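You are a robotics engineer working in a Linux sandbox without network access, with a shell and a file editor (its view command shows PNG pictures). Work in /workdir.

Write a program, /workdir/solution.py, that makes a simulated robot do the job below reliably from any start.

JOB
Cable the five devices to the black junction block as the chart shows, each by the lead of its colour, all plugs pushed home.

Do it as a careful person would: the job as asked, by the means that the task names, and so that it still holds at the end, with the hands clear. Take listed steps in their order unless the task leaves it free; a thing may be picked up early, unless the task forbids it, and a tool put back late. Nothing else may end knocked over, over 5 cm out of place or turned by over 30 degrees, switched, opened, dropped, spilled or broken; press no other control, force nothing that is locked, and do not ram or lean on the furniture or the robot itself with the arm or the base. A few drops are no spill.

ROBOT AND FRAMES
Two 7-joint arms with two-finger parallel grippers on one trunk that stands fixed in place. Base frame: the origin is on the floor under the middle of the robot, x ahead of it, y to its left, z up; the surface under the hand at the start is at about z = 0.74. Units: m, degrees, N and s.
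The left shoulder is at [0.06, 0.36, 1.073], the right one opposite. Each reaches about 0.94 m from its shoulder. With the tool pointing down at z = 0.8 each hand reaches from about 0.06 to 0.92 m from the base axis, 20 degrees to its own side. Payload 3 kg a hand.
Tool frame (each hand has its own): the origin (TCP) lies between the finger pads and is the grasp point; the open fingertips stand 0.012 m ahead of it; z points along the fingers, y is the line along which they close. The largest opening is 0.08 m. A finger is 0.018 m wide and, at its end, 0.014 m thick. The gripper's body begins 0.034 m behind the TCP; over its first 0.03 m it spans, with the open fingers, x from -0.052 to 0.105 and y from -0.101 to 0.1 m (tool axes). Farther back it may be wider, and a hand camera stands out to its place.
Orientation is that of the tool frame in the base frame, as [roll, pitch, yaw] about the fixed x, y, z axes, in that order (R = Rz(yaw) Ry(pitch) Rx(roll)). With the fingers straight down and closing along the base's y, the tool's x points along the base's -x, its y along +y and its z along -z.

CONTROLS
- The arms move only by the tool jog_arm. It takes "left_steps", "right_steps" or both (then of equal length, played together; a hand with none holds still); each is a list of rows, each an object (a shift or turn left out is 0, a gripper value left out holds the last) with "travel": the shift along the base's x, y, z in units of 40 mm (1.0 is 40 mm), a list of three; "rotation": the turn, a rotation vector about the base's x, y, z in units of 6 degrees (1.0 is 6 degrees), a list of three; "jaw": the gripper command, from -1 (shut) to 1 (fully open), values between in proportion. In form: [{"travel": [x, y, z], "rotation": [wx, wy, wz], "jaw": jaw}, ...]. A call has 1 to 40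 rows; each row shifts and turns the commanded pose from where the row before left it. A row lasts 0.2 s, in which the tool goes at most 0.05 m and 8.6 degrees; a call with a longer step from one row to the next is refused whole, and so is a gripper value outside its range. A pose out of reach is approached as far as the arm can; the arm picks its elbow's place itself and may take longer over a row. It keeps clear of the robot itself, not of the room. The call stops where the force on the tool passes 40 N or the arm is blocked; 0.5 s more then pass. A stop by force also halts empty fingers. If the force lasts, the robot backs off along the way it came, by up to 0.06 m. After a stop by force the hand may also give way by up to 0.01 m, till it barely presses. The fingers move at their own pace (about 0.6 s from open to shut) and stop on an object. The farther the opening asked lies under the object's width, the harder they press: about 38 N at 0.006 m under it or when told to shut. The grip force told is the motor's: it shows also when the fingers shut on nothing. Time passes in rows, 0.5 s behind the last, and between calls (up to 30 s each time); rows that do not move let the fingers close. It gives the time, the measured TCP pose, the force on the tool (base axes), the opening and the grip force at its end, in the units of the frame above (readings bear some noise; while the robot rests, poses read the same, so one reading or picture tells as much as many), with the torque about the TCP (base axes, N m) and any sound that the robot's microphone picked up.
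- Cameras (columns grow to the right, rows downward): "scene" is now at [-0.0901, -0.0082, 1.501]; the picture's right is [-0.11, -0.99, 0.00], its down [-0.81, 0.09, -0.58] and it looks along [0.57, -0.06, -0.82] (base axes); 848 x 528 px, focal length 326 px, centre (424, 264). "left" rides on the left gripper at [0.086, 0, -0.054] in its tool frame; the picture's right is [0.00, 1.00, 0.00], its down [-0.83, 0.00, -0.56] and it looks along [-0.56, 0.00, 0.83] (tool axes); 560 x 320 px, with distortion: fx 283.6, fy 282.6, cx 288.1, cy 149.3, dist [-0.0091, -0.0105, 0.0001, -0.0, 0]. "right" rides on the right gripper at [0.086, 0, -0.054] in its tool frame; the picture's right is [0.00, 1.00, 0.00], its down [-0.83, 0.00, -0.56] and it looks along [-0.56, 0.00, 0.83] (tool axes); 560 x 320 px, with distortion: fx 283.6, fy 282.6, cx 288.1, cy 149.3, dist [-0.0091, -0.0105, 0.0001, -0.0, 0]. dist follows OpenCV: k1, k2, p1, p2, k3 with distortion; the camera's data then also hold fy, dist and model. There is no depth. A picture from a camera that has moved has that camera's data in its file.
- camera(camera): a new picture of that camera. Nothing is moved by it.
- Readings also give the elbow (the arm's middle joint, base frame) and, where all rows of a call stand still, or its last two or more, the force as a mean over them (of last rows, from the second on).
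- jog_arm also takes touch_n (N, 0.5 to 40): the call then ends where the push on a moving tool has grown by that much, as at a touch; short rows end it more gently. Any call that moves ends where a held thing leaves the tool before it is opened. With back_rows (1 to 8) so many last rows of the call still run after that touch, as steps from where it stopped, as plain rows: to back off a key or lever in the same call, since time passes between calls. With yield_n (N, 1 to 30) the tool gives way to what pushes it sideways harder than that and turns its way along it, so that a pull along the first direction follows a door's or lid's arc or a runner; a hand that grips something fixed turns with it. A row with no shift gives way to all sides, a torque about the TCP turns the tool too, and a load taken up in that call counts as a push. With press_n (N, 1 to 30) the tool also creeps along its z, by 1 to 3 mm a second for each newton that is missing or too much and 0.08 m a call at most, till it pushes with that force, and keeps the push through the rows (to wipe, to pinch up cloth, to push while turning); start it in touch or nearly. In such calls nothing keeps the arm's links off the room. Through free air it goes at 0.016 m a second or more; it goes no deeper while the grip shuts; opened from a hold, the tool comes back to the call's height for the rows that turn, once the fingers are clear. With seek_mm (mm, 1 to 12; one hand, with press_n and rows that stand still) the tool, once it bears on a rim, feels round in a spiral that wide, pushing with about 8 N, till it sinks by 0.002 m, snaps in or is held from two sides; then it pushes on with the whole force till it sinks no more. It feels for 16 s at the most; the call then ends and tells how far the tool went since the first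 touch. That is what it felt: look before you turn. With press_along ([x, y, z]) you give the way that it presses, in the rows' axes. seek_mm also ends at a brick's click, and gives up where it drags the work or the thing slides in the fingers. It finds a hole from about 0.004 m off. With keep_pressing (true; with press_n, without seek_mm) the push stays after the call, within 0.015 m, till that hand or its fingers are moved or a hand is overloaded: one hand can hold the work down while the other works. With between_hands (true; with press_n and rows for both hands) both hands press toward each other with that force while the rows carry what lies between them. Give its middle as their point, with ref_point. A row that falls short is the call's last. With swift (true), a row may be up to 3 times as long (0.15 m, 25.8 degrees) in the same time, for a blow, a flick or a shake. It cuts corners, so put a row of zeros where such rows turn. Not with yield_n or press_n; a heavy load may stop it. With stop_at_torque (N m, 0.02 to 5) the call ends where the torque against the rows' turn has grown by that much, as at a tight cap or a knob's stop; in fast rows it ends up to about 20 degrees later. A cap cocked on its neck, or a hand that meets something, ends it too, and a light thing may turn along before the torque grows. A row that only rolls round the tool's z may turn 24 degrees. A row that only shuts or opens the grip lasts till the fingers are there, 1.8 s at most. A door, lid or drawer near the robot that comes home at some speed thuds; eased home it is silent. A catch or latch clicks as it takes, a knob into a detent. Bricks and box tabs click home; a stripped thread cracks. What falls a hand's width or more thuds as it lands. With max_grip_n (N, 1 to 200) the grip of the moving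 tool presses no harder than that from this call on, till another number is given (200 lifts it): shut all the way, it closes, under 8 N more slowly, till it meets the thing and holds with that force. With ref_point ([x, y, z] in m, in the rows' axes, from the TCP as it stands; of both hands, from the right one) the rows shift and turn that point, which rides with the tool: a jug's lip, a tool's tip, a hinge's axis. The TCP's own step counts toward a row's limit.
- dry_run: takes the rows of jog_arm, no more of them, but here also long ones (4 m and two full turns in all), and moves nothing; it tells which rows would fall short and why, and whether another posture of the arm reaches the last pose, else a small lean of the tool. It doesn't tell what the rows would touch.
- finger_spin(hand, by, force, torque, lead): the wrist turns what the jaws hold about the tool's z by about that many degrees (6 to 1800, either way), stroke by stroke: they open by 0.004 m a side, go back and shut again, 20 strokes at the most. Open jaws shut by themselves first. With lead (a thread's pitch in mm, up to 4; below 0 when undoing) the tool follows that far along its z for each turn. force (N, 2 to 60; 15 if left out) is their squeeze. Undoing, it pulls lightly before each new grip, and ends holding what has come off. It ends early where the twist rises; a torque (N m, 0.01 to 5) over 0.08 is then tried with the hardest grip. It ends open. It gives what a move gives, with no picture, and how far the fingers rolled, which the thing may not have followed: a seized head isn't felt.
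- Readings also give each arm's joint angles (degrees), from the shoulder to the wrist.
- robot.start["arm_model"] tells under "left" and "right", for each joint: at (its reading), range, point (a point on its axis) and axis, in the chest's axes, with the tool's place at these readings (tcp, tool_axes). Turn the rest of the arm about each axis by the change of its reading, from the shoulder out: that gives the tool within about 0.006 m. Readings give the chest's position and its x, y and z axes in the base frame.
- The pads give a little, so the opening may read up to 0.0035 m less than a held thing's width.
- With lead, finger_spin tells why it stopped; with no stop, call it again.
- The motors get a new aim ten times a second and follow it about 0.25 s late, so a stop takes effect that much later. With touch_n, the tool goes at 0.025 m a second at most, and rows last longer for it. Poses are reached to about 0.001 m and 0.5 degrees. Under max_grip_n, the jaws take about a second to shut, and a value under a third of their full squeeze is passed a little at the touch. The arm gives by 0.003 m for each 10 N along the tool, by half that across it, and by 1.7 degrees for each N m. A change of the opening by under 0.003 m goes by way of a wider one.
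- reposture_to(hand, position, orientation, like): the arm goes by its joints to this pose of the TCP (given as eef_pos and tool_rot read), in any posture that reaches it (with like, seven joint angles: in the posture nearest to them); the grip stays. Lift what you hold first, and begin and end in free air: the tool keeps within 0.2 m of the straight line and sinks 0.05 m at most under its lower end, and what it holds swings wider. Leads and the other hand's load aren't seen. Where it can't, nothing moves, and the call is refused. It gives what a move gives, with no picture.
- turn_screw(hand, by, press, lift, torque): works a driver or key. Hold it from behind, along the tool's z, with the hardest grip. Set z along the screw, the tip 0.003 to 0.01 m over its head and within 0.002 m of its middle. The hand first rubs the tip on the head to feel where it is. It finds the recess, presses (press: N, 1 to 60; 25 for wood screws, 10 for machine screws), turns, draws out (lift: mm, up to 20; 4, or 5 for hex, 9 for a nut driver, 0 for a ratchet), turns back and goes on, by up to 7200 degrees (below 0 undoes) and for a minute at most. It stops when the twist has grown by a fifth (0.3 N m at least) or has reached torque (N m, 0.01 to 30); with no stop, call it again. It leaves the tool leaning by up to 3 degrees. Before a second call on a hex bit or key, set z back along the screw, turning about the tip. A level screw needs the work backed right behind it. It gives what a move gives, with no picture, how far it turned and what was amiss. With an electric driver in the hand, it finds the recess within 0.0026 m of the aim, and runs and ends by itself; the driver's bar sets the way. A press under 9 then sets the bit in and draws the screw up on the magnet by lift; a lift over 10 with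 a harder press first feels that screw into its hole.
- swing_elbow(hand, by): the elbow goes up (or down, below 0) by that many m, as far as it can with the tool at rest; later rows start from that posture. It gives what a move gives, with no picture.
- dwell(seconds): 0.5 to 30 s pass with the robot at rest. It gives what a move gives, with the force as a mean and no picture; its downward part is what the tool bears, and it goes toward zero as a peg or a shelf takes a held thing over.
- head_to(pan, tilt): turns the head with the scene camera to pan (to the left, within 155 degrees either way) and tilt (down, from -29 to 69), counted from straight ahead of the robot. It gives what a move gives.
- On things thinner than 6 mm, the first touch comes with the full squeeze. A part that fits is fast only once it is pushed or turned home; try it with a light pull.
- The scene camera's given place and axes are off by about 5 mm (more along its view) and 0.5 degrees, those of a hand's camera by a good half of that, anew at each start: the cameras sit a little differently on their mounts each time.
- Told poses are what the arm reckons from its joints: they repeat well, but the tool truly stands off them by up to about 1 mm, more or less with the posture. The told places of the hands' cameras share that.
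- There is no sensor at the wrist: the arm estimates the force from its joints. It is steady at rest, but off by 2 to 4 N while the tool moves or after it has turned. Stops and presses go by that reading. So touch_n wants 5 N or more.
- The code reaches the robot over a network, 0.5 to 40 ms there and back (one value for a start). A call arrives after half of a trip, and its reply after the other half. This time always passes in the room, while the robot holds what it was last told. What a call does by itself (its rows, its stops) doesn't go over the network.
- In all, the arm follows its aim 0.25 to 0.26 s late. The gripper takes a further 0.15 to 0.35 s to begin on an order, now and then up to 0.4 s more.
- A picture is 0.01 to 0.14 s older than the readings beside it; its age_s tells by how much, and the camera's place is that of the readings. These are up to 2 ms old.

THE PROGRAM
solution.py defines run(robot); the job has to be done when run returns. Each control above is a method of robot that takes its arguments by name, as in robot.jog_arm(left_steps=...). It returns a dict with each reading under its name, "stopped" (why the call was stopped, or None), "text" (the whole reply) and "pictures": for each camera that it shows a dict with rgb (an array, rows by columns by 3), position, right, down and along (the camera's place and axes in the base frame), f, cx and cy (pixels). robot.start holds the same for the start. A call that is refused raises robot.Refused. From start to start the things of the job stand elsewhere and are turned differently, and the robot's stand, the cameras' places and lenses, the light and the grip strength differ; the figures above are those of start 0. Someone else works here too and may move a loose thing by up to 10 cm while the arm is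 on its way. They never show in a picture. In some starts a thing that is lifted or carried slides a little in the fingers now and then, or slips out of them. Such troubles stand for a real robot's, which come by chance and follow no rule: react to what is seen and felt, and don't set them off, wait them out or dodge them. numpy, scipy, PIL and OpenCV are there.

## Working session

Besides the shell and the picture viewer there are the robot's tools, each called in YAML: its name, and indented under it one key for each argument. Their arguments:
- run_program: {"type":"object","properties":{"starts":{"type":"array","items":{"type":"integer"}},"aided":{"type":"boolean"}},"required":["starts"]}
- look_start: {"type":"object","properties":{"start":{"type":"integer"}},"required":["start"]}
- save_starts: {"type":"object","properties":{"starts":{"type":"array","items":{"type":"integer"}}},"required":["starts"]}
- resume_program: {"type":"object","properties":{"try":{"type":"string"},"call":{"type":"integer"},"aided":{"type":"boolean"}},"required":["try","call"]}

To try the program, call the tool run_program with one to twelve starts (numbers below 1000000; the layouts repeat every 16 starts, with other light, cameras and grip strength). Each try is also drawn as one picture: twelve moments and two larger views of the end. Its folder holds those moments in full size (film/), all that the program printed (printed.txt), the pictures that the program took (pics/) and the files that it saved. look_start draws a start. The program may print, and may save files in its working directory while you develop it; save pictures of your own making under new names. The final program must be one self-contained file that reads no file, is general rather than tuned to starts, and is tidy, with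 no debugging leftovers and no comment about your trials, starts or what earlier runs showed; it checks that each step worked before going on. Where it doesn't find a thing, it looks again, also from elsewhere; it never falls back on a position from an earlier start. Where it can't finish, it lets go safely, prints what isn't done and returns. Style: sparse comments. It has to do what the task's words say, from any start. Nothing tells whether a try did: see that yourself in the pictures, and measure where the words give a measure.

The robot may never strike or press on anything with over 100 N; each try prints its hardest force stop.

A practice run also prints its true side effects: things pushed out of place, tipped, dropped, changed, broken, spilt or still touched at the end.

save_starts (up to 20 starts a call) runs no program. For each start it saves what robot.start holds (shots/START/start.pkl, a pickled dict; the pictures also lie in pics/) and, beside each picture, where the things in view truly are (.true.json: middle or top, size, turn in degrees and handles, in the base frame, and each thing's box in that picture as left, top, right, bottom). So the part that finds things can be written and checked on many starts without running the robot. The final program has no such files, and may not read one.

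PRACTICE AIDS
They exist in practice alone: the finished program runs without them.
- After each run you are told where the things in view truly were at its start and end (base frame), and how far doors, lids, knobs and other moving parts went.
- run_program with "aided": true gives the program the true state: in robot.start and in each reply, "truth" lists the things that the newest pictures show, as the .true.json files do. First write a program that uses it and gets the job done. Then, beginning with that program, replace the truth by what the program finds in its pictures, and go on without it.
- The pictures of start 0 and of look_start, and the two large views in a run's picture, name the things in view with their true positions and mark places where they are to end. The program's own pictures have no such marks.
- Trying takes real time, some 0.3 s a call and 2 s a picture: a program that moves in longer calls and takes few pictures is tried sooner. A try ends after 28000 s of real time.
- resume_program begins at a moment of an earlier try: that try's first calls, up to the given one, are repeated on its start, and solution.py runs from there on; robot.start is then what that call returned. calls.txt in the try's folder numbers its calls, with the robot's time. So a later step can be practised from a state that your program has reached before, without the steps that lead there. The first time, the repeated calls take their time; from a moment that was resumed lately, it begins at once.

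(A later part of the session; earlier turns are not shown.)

run_program:
  starts: [68,75,64,66,71,72,76,77,78,79,81,83]

```text
start 68: the program ran to its end; ended at 491 s after 288 calls; force stops 0; side effects: none; picture: runs/066_start68/film.png
truly, at the start (base frame, m): orange lead middle [0.593, 0.141, 0.743]; orange plug middle [0.567, 0.412, 0.747], turned -177.0 degrees; orange plug middle [0.607, -0.13, 0.747], turned -174.0 degrees; green lead middle [0.389, -0.019, 0.743]; green plug middle [0.385, 0.253, 0.747], turned -179.0 degrees; green plug middle [0.394, -0.291, 0.747], turned -179.0 degrees; purple lead middle [0.509, 0.081, 0.744]; purple plug middle [0.592, 0.335, 0.748], turned 160.0 degrees; purple plug middle [0.486, -0.186, 0.747], turned -179.0 degrees; yellow lead middle [0.557, 0.049, 0.743]; yellow plug middle [0.538, 0.32, 0.747], turned 176.0 degrees; yellow plug middle [0.578, -0.223, 0.747], turned -177.0 degrees; black lead middle [0.463, -0.002, 0.743]; black plug middle [0.477, 0.27, 0.747], turned 177.0 degrees; black plug middle [0.449, -0.273, 0.747], turned 177.0 degrees; cabling chart middle [0.9, -0.04, 0.918], turned -99.0 degrees
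truly, at the end (base frame, m): orange lead middle [0.505, 0.22, 0.757]; orange plug middle [0.637, 0.35, 0.782], turned 90.0 degrees; orange plug middle [0.637, 0.096, 0.78], turned -90.0 degrees; green lead middle [0.503, 0.122, 0.761]; green plug middle [0.637, 0.24, 0.782], turned 90.0 degrees; green plug middle [0.637, 0.004, 0.782], turned -90.0 degrees; purple lead middle [0.509, 0.001, 0.759]; purple plug middle [0.637, 0.142, 0.782], turned 90.0 degrees; purple plug middle [0.637, -0.14, 0.782], turned -90.0 degrees; yellow lead middle [0.513, -0.106, 0.758]; yellow plug middle [0.637, 0.05, 0.782], turned 90.0 degrees; yellow plug middle [0.637, -0.25, 0.782], turned -90.0 degrees; black lead middle [0.516, -0.2, 0.76]; black plug middle [0.637, -0.042, 0.782], turned 90.0 degrees; black plug middle [0.637, -0.36, 0.782], turned -90.0 degrees

start 75: the program ran to its end; ended at 470 s after 284 calls; force stops 0; side effects: none; picture: runs/066_start75/film.png
truly, at the start (base frame, m): orange lead middle [0.41, 0.061, 0.745]; orange plug middle [0.441, 0.331, 0.747], turned 174.0 degrees; orange plug middle [0.419, -0.207, 0.747], turned -166.0 degrees; green lead middle [0.305, -0.121, 0.743]; green plug middle [0.286, 0.151, 0.747], turned -176.0 degrees; green plug middle [0.323, -0.392, 0.747], turned -176.0 degrees; purple lead middle [0.502, -0.047, 0.743]; purple plug middle [0.5, 0.225, 0.747], turned -180.0 degrees; purple plug middle [0.504, -0.319, 0.747], turned -180.0 degrees; yellow lead middle [0.426, 0.025, 0.743]; yellow plug middle [0.389, 0.292, 0.747], turned -179.0 degrees; yellow plug middle [0.466, -0.242, 0.747], turned -176.0 degrees; black lead middle [0.347, -0.011, 0.743]; black plug middle [0.342,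 0.261, 0.747], turned -179.0 degrees; black plug middle [0.353, -0.283, 0.747], turned -179.0 degrees; cabling chart middle [0.771, -0.119, 0.918], turned -93.0 degrees
truly, at the end (base frame, m): orange lead middle [0.405, 0.171, 0.76]; orange plug middle [0.537, 0.3, 0.782], turned 90.0 degrees; orange plug middle [0.537, 0.046, 0.782], turned -90.0 degrees; green lead middle [0.403, 0.071, 0.76]; green plug middle [0.537, 0.19, 0.781], turned 90.0 degrees; green plug middle [0.537, -0.046, 0.781], turned -90.0 degrees; purple lead middle [0.409, -0.051, 0.759]; purple plug middle [0.537, 0.092, 0.782], turned 90.0 degrees; purple plug middle [0.537, -0.19, 0.782], turned -90.0 degrees; yellow lead middle [0.413, -0.156, 0.758]; yellow plug middle [0.537, 0.0, 0.782], turned 90.0 degrees; yellow plug middle [0.537, -0.3, 0.782], turned -90.0 degrees; black lead middle [0.416, -0.25, 0.761]; black plug middle [0.537, -0.092, 0.782], turned 90.0 degrees; black plug middle [0.537, -0.41, 0.783], turned -90.0 degrees

start 64: the program ran to its end; ended at 477 s after 288 calls; force stops 0; side effects: none; picture: runs/066_start64/film.png
truly, at the start (base frame, m): orange lead middle [0.429, 0.075, 0.743]; orange plug middle [0.422, 0.347, 0.747], turned -179.0 degrees; orange plug middle [0.435, -0.197, 0.747], turned -179.0 degrees; green lead middle [0.309, -0.09, 0.743]; green plug middle [0.297, 0.182, 0.747], turned -177.0 degrees; green plug middle [0.322, -0.361, 0.747], turned -177.0 degrees; purple lead middle [0.377, 0.017, 0.743]; purple plug middle [0.376, 0.289, 0.747], turned -180.0 degrees; purple plug middle [0.379, -0.255, 0.747], turned -180.0 degrees; yellow lead middle [0.485, 0.113, 0.743]; yellow plug middle [0.495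, 0.384, 0.747], turned 178.0 degrees; yellow plug middle [0.474, -0.159, 0.747], turned 178.0 degrees; black lead middle [0.34, 0.029, 0.743]; black plug middle [0.341, 0.301, 0.747], turned 180.0 degrees; black plug middle [0.34, -0.243, 0.747], turned 180.0 degrees; cabling chart middle [0.809, 0.095, 0.918], turned -83.0 degrees
truly, at the end (base frame, m): orange lead middle [0.405, 0.273, 0.76]; orange plug middle [0.537, 0.4, 0.782], turned 90.0 degrees; orange plug middle [0.537, 0.146, 0.782], turned -91.0 degrees; green lead middle [0.403, 0.172, 0.761]; green plug middle [0.537, 0.29, 0.782], turned 90.0 degrees; green plug middle [0.537, 0.054, 0.782], turned -90.0 degrees; purple lead middle [0.409, 0.052, 0.758]; purple plug middle [0.537, 0.192, 0.782], turned 91.0 degrees; purple plug middle [0.537, -0.09, 0.781], turned -90.0 degrees; yellow lead middle [0.413, -0.054, 0.758]; yellow plug middle [0.537, 0.1, 0.782], turned 90.0 degrees; yellow plug middle [0.537, -0.2, 0.782], turned -90.0 degrees; black lead middle [0.417, -0.15, 0.759]; black plug middle [0.537, 0.008, 0.782], turned 90.0 degrees; black plug middle [0.537, -0.31, 0.782], turned -90.0 degrees

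start 66: the program ran to its end; ended at 444 s after 272 calls; force stops 0; side effects: none; picture: runs/066_start66/film.png
truly, at the start (base frame, m): orange lead middle [0.536, 0.067, 0.743]; orange plug middle [0.517, 0.337, 0.747], turned -177.0 degrees; orange plug middle [0.56, -0.203, 0.747], turned -177.0 degrees; green lead middle [0.369, -0.121, 0.743]; green plug middle [0.363, 0.151, 0.747], turned -179.0 degrees; green plug middle [0.376, -0.393, 0.747], turned -179.0 degrees; purple lead middle [0.436, -0.019, 0.743]; purple plug middle [0.43, 0.253, 0.747], turned -179.0 degrees; purple plug middle [0.44, -0.291, 0.747], turned -179.0 degrees; yellow lead middle [0.523, -0.107, 0.744]; yellow plug middle [0.546, 0.164, 0.747], turned 172.0 degrees; yellow plug middle [0.505, -0.379, 0.747], turned 176.0 degrees; black lead middle [0.493, -0.032, 0.743]; black plug middle [0.492, 0.24, 0.747], turned -180.0 degrees; black plug middle [0.494, -0.304, 0.747], turned -180.0 degrees; cabling chart middle [0.875, -0.101, 0.918], turned -98.0 degrees
truly, at the end (base frame, m): orange lead middle [0.455, 0.173, 0.758]; orange plug middle [0.587, 0.3, 0.782], turned 90.0 degrees; orange plug middle [0.587, 0.046, 0.782], turned -90.0 degrees; green lead middle [0.453, 0.072, 0.76]; green plug middle [0.587, 0.19, 0.782], turned 90.0 degrees; green plug middle [0.587, -0.046, 0.781], turned -90.0 degrees; purple lead middle [0.459, -0.048, 0.761]; purple plug middle [0.587, 0.092, 0.782], turned 90.0 degrees; purple plug middle [0.587, -0.19, 0.782], turned -90.0 degrees; yellow lead middle [0.463, -0.152, 0.758]; yellow plug middle [0.587, 0.0, 0.782], turned 90.0 degrees; yellow plug middle [0.587, -0.3, 0.782], turned -90.0 degrees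; black lead middle [0.466, -0.251, 0.758]; black plug middle [0.587, -0.092, 0.782], turned 90.0 degrees; black plug middle [0.587, -0.41, 0.781], turned -90.0 degrees

start 71: the program ran to its end; ended at 504 s after 302 calls; force stops 0; side effects: none; picture: runs/066_start71/film.png
truly, at the start (base frame, m): orange lead middle [0.445, 0.068, 0.743]; orange plug middle [0.448, 0.34, 0.747], turned 179.0 degrees; orange plug middle [0.441, -0.204, 0.747], turned 179.0 degrees; green lead middle [0.291, -0.063, 0.743]; green plug middle [0.295, 0.209, 0.747], turned 179.0 degrees; green plug middle [0.288, -0.335, 0.747], turned 179.0 degrees; purple lead middle [0.389, -0.14, 0.743]; purple plug middle [0.365, 0.131, 0.747], turned -175.0 degrees; purple plug middle [0.412, -0.411, 0.747], turned -175.0 degrees; yellow lead middle [0.503, -0.15, 0.743]; yellow plug middle [0.513, 0.122, 0.747], turned 178.0 degrees; yellow plug middle [0.493, -0.422, 0.747], turned 178.0 degrees; black lead middle [0.348, 0.094, 0.743]; black plug middle [0.368, 0.365, 0.747], turned 176.0 degrees; black plug middle [0.327, -0.177, 0.747], turned 176.0 degrees; cabling chart middle [0.806, -0.113, 0.918], turned -93.0 degrees
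truly, at the end (base frame, m): orange lead middle [0.405, 0.171, 0.761]; orange plug middle [0.537, 0.3, 0.782], turned 90.0 degrees; orange plug middle [0.537, 0.046, 0.782], turned -90.0 degrees; green lead middle [0.403, 0.073, 0.761]; green plug middle [0.537, 0.19, 0.783], turned 90.0 degrees; green plug middle [0.537, -0.046, 0.781], turned -90.0 degrees; purple lead middle [0.409, -0.046, 0.759]; purple plug middle [0.537, 0.092, 0.782], turned 90.0 degrees; purple plug middle [0.537, -0.19, 0.781], turned -90.0 degrees; yellow lead middle [0.413, -0.152, 0.758]; yellow plug middle [0.537, 0.0, 0.782], turned 90.0 degrees; yellow plug middle [0.537, -0.3, 0.782], turned -90.0 degrees; black lead middle [0.417, -0.249, 0.76]; black plug middle [0.537, -0.092, 0.782], turned 90.0 degrees; black plug middle [0.537, -0.41, 0.782], turned -90.0 degrees

start 72: the program ran to its end; ended at 599 s after 362 calls; force stops 0; side effects: none; picture: runs/066_start72/film.png
truly, at the start (base frame, m): orange lead middle [0.471, 0.007, 0.744]; orange plug middle [0.451, 0.278, 0.747], turned -178.0 degrees; orange plug middle [0.475, -0.264, 0.747], turned 180.0 degrees; green lead middle [0.297, -0.179, 0.743]; green plug middle [0.279, 0.093, 0.747], turned -176.0 degrees; green plug middle [0.315, -0.45, 0.747], turned -176.0 degrees; purple lead middle [0.345, -0.149, 0.743]; purple plug middle [0.318, 0.122, 0.747], turned -174.0 degrees; purple plug middle [0.371, -0.42, 0.747], turned -174.0 degrees; yellow lead middle [0.524, 0.013, 0.743]; yellow plug middle [0.517, 0.284, 0.747], turned -179.0 degrees; yellow plug middle [0.53, -0.259, 0.747], turned -179.0 degrees; black lead middle [0.457, -0.078, 0.743]; black plug middle [0.396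, 0.185, 0.747], turned -171.0 degrees; black plug middle [0.519, -0.34, 0.747], turned -179.0 degrees; cabling chart middle [0.817, -0.089, 0.918], turned -99.0 degrees
truly, at the end (base frame, m): orange lead middle [0.405, 0.12, 0.762]; orange plug middle [0.537, 0.25, 0.782], turned 90.0 degrees; orange plug middle [0.537, -0.004, 0.782], turned -90.0 degrees; green lead middle [0.404, 0.022, 0.759]; green plug middle [0.537, 0.14, 0.782], turned 90.0 degrees; green plug middle [0.537, -0.096, 0.782], turned -90.0 degrees; purple lead middle [0.408, -0.099, 0.762]; purple plug middle [0.537, 0.042, 0.782], turned 91.0 degrees; purple plug middle [0.537, -0.24, 0.782], turned -90.0 degrees; yellow lead middle [0.413, -0.2, 0.757]; yellow plug middle [0.537, -0.05, 0.782], turned 90.0 degrees; yellow plug middle [0.537, -0.35, 0.782], turned -90.0 degrees; black lead middle [0.416, -0.302, 0.759]; black plug middle [0.537, -0.142, 0.782], turned 91.0 degrees; black plug middle [0.537, -0.46, 0.782], turned -90.0 degrees

start 76: the program ran to its end; ended at 473 s after 284 calls; force stops 0; side effects: none; picture: runs/066_start76/film.png
truly, at the start (base frame, m): orange lead middle [0.551, 0.056, 0.744]; orange plug middle [0.503, 0.319, 0.747], turned -176.0 degrees; orange plug middle [0.642, -0.199, 0.747], turned -163.0 degrees; green lead middle [0.41, -0.088, 0.743]; green plug middle [0.404, 0.184, 0.747], turned -179.0 degrees; green plug middle [0.416, -0.36, 0.747], turned -179.0 degrees; purple lead middle [0.489, -0.131, 0.745]; purple plug middle [0.426, 0.133, 0.748], turned -162.0 degrees; purple plug middle [0.529, -0.4, 0.747], turned -176.0 degrees; yellow lead middle [0.59, -0.005, 0.743]; yellow plug middle [0.563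, 0.265, 0.747], turned -174.0 degrees; yellow plug middle [0.616, -0.276, 0.747], turned -174.0 degrees; black lead middle [0.466, -0.041, 0.743]; black plug middle [0.44, 0.23, 0.747], turned -174.0 degrees; black plug middle [0.493, -0.312, 0.747], turned -174.0 degrees; cabling chart middle [0.915, -0.073, 0.918], turned -82.0 degrees
truly, at the end (base frame, m): orange lead middle [0.505, 0.221, 0.76]; orange plug middle [0.637, 0.35, 0.783], turned 90.0 degrees; orange plug middle [0.637, 0.096, 0.782], turned -90.0 degrees; green lead middle [0.503, 0.122, 0.76]; green plug middle [0.637, 0.24, 0.782], turned 90.0 degrees; green plug middle [0.637, 0.004, 0.782], turned -90.0 degrees; purple lead middle [0.509, 0.003, 0.763]; purple plug middle [0.637, 0.142, 0.783], turned 90.0 degrees; purple plug middle [0.637, -0.14, 0.782], turned -90.0 degrees; yellow lead middle [0.513, -0.101, 0.757]; yellow plug middle [0.637, 0.049, 0.782], turned 91.0 degrees; yellow plug middle [0.637, -0.25, 0.781], turned -90.0 degrees; black lead middle [0.517, -0.199, 0.758]; black plug middle [0.637, -0.042, 0.782], turned 90.0 degrees; black plug middle [0.637, -0.36, 0.782], turned -90.0 degrees

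start 77: the program ran to its end; ended at 635 s after 355 calls; force stops 0; side effects: none; picture: runs/066_start77/film.png
truly, at the start (base frame, m): orange lead middle [0.463, -0.017, 0.743]; orange plug middle [0.454, 0.255, 0.747], turned -179.0 degrees; orange plug middle [0.481, -0.288, 0.747], turned -175.0 degrees; green lead middle [0.359, -0.201, 0.743]; green plug middle [0.357, 0.071, 0.747], turned -179.0 degrees; green plug middle [0.362, -0.473, 0.747], turned -179.0 degrees; purple lead middle [0.544, -0.021, 0.743]; purple plug middle [0.5, 0.245, 0.747], turned -177.0 degrees; purple plug middle [0.568, -0.288, 0.747], turned 175.0 degrees; yellow lead middle [0.531, -0.176, 0.744]; yellow plug middle [0.548, 0.094, 0.747], turned -178.0 degrees; yellow plug middle [0.523, -0.446, 0.747], turned -177.0 degrees; black lead middle [0.437, -0.191, 0.743]; black plug middle [0.405, 0.079, 0.747], turned -173.0 degrees; black plug middle [0.475, -0.461, 0.747], turned -171.0 degrees; cabling chart middle [0.83, -0.035, 0.918], turned -90.0 degrees
truly, at the end (base frame, m): orange lead middle [0.455, 0.121, 0.758]; orange plug middle [0.587, 0.25, 0.782], turned 90.0 degrees; orange plug middle [0.587, -0.004, 0.781], turned -89.0 degrees; green lead middle [0.453, 0.021, 0.76]; green plug middle [0.587, 0.14, 0.781], turned 90.0 degrees; green plug middle [0.587, -0.096, 0.781], turned -90.0 degrees; purple lead middle [0.459, -0.096, 0.759]; purple plug middle [0.587, 0.042, 0.782], turned 90.0 degrees; purple plug middle [0.587, -0.24, 0.782], turned -91.0 degrees; yellow lead middle [0.463, -0.202, 0.756]; yellow plug middle [0.587, -0.05, 0.781], turned 89.0 degrees; yellow plug middle [0.587, -0.35, 0.781], turned -90.0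 degrees; black lead middle [0.467, -0.3, 0.76]; black plug middle [0.587, -0.142, 0.782], turned 90.0 degrees; black plug middle [0.587, -0.46, 0.782], turned -91.0 degrees

start 78: the program ran to its end; ended at 503 s after 295 calls; force stops 0; side effects: none; picture: runs/066_start78/film.png
truly, at the start (base frame, m): orange lead middle [0.487, -0.09, 0.744]; orange plug middle [0.501, 0.181, 0.748], turned 177.0 degrees; orange plug middle [0.469, -0.362, 0.747], turned 177.0 degrees; green lead middle [0.287, -0.022, 0.743]; green plug middle [0.294, 0.25, 0.747], turned 179.0 degrees; green plug middle [0.281, -0.294, 0.747], turned 179.0 degrees; purple lead middle [0.5, 0.095, 0.743]; purple plug middle [0.471, 0.365, 0.747], turned -172.0 degrees; purple plug middle [0.527, -0.175, 0.747], turned -174.0 degrees; yellow lead middle [0.438, 0.01, 0.743]; yellow plug middle [0.402, 0.275, 0.75], turned -161.0 degrees; yellow plug middle [0.419, -0.26, 0.747], turned 174.0 degrees; black lead middle [0.368, 0.133, 0.743]; black plug middle [0.408, 0.402, 0.747], turned 171.0 degrees; black plug middle [0.328, -0.136, 0.747], turned 172.0 degrees; cabling chart middle [0.823, 0.069, 0.918], turned -108.0 degrees
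truly, at the end (base frame, m): orange lead middle [0.405, 0.223, 0.758]; orange plug middle [0.537, 0.35, 0.782], turned 90.0 degrees; orange plug middle [0.537, 0.096, 0.781], turned -90.0 degrees; green lead middle [0.403, 0.121, 0.761]; green plug middle [0.537, 0.24, 0.782], turned 90.0 degrees; green plug middle [0.537, 0.004, 0.782], turned -90.0 degrees; purple lead middle [0.41, 0.002, 0.758]; purple plug middle [0.537, 0.142, 0.781], turned 90.0 degrees; purple plug middle [0.537, -0.14, 0.782], turned -90.0 degrees; yellow lead middle [0.413, -0.099, 0.758]; yellow plug middle [0.537, 0.05, 0.782], turned 90.0 degrees; yellow plug middle [0.537, -0.25, 0.782], turned -90.0 degrees; black lead middle [0.417, -0.201, 0.759]; black plug middle [0.537, -0.042, 0.782], turned 90.0 degrees; black plug middle [0.537, -0.36, 0.782], turned -90.0 degrees

start 79: the program ran to its end; ended at 463 s after 282 calls; force stops 0; side effects: none; picture: runs/066_start79/film.png
truly, at the start (base frame, m): orange lead middle [0.423, -0.01, 0.743]; orange plug middle [0.421, 0.262, 0.747], turned -180.0 degrees; orange plug middle [0.425, -0.282, 0.747], turned -180.0 degrees; green lead middle [0.282, 0.031, 0.743]; green plug middle [0.283, 0.304, 0.747], turned 180.0 degrees; green plug middle [0.282, -0.241, 0.747], turned 180.0 degrees; purple lead middle [0.492, -0.088, 0.743]; purple plug middle [0.482, 0.184, 0.747], turned -175.0 degrees; purple plug middle [0.486, -0.36, 0.747], turned 178.0 degrees; yellow lead middle [0.516, 0.061, 0.743]; yellow plug middle [0.506, 0.331, 0.747], turned 179.0 degrees; yellow plug middle [0.511, -0.208, 0.747], turned 172.0 degrees; black lead middle [0.347, -0.064, 0.743]; black plug middle [0.352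, 0.208, 0.747], turned 179.0 degrees; black plug middle [0.342, -0.335, 0.747], turned 179.0 degrees; cabling chart middle [0.754, -0.071, 0.918], turned -89.0 degrees
truly, at the end (base frame, m): orange lead middle [0.405, 0.221, 0.759]; orange plug middle [0.537, 0.35, 0.782], turned 90.0 degrees; orange plug middle [0.537, 0.096, 0.782], turned -90.0 degrees; green lead middle [0.402, 0.122, 0.761]; green plug middle [0.537, 0.24, 0.782], turned 90.0 degrees; green plug middle [0.537, 0.004, 0.781], turned -90.0 degrees; purple lead middle [0.411, -0.001, 0.757]; purple plug middle [0.537, 0.142, 0.782], turned 90.0 degrees; purple plug middle [0.537, -0.14, 0.782], turned -90.0 degrees; yellow lead middle [0.413, -0.101, 0.758]; yellow plug middle [0.537, 0.05, 0.782], turned 90.0 degrees; yellow plug middle [0.537, -0.25, 0.782], turned -90.0 degrees; black lead middle [0.417, -0.2, 0.76]; black plug middle [0.537, -0.042, 0.782], turned 90.0 degrees; black plug middle [0.537, -0.36, 0.782], turned -91.0 degrees

start 81: the program ran to its end; ended at 726 s after 475 calls; force stops 0; side effects: none; picture: runs/066_start81/film.png
truly, at the start (base frame, m): orange lead middle [0.493, 0.147, 0.747]; orange plug middle [0.459, 0.416, 0.747], turned 5.0 degrees; orange plug middle [0.536, -0.121, 0.747], turned 3.0 degrees; green lead middle [0.289, 0.031, 0.743]; green plug middle [0.297, 0.303, 0.747], turned 178.0 degrees; green plug middle [0.28, -0.24, 0.747], turned 178.0 degrees; purple lead middle [0.372, -0.024, 0.743]; purple plug middle [0.384, 0.248, 0.747], turned 177.0 degrees; purple plug middle [0.36, -0.296, 0.747], turned 177.0 degrees; yellow lead middle [0.488, 0.039, 0.743]; yellow plug middle [0.442, 0.304, 0.748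], turned -155.0 degrees; yellow plug middle [0.514, -0.232, 0.747], turned -173.0 degrees; black lead middle [0.366, 0.163, 0.743]; black plug middle [0.389, 0.434, 0.747], turned 175.0 degrees; black plug middle [0.343, -0.109, 0.747], turned 175.0 degrees; cabling chart middle [0.833, 0.157, 0.918], turned -90.0 degrees
truly, at the end (base frame, m): orange lead middle [0.408, 0.287, 0.762]; orange plug middle [0.537, 0.4, 0.782], turned -90.0 degrees; orange plug middle [0.537, 0.146, 0.782], turned 91.0 degrees; green lead middle [0.403, 0.173, 0.761]; green plug middle [0.537, 0.29, 0.782], turned 90.0 degrees; green plug middle [0.537, 0.054, 0.782], turned -90.0 degrees; purple lead middle [0.41, 0.057, 0.76]; purple plug middle [0.537, 0.192, 0.782], turned 89.0 degrees; purple plug middle [0.537, -0.09, 0.782], turned -90.0 degrees; yellow lead middle [0.413, -0.053, 0.757]; yellow plug middle [0.537, 0.1, 0.782], turned 90.0 degrees; yellow plug middle [0.537, -0.2, 0.782], turned -90.0 degrees; black lead middle [0.417, -0.15, 0.76]; black plug middle [0.537, 0.008, 0.782], turned 90.0 degrees; black plug middle [0.537, -0.31, 0.782], turned -90.0 degrees

start 83: the program ran to its end; ended at 513 s after 316 calls; force stops 0; side effects: none; picture: runs/066_start83/film.png
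truly, at the start (base frame, m): orange lead middle [0.464, 0.106, 0.745]; orange plug middle [0.498, 0.373, 0.748], turned 171.0 degrees; orange plug middle [0.502, -0.155, 0.748], turned -155.0 degrees; green lead middle [0.335, -0.075, 0.743]; green plug middle [0.313, 0.196, 0.747], turned -175.0 degrees; green plug middle [0.358, -0.346, 0.747], turned -175.0 degrees; purple lead middle [0.463, -0.046, 0.743]; purple plug middle [0.515, 0.221, 0.748], turned 169.0 degrees; purple plug middle [0.411, -0.313, 0.748], turned 168.0 degrees; yellow lead middle [0.47, 0.011, 0.745]; yellow plug middle [0.452, 0.281, 0.748], turned -179.0 degrees; yellow plug middle [0.526, -0.254, 0.747], turned -161.0 degrees; black lead middle [0.363, 0.125, 0.745]; black plug middle [0.322, 0.394, 0.747], turned -175.0 degrees; black plug middle [0.429, -0.138, 0.747], turned -166.0 degrees; cabling chart middle [0.813, -0.038, 0.918], turned -99.0 degrees
truly, at the end (base frame, m): orange lead middle [0.406, 0.273, 0.759]; orange plug middle [0.537, 0.4, 0.782], turned 90.0 degrees; orange plug middle [0.537, 0.146, 0.782], turned -90.0 degrees; green lead middle [0.403, 0.171, 0.761]; green plug middle [0.537, 0.29, 0.782], turned 90.0 degrees; green plug middle [0.537, 0.054, 0.782], turned -90.0 degrees; purple lead middle [0.41, 0.053, 0.759]; purple plug middle [0.537, 0.192, 0.783], turned 90.0 degrees; purple plug middle [0.537, -0.09, 0.782], turned -90.0 degrees; yellow lead middle [0.413, -0.05, 0.759]; yellow plug middle [0.537, 0.1, 0.782], turned 90.0 degrees; yellow plug middle [0.537, -0.2, 0.782], turned -90.0 degrees; black lead middle [0.416, -0.151, 0.759]; black plug middle [0.537, 0.007, 0.782], turned 91.0 degrees; black plug middle [0.537, -0.31, 0.782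], turned -90.0 degrees
```

```bash
cd /workdir; wc -c runs/066_*/printed.txt | tail -13; cmp solution.py tmp/solution_v32.py && echo same; grep -n "open(\|pickle\|_log\|imwrite\|truth" solution.py; grep -n "#" solution.py
```

```text
0 runs/066_start64/printed.txt
0 runs/066_start66/printed.txt
0 runs/066_start68/printed.txt
0 runs/066_start71/printed.txt
0 runs/066_start72/printed.txt
0 runs/066_start75/printed.txt
0 runs/066_start76/printed.txt
0 runs/066_start77/printed.txt
0 runs/066_start78/printed.txt
0 runs/066_start79/printed.txt
0 runs/066_start81/printed.txt
0 runs/066_start83/printed.txt
0 total
same
291:        # Its gloss and its shadow blur the black plug's patch, but not its edges.
550:        # Dark patches count as the black lead only if they reach beyond the shadows under the others.
930:            # Two leads that are twisted together are pulled apart lengthwise.
966:            # Folding a long way back pushes the free end ahead, which near the edge could send it over.
1000:            # A lead that is dragged while it is bent skids outward, so near the edge the dragging is done before the turn.
1075:            # Moves that push a bight outward wait until no lead is left that it could sweep off the bench.
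1183:            # A hand that can't rise straight may jostle the plug.
1255:                # Drawn taut, the cable would pull its other plug out.
```

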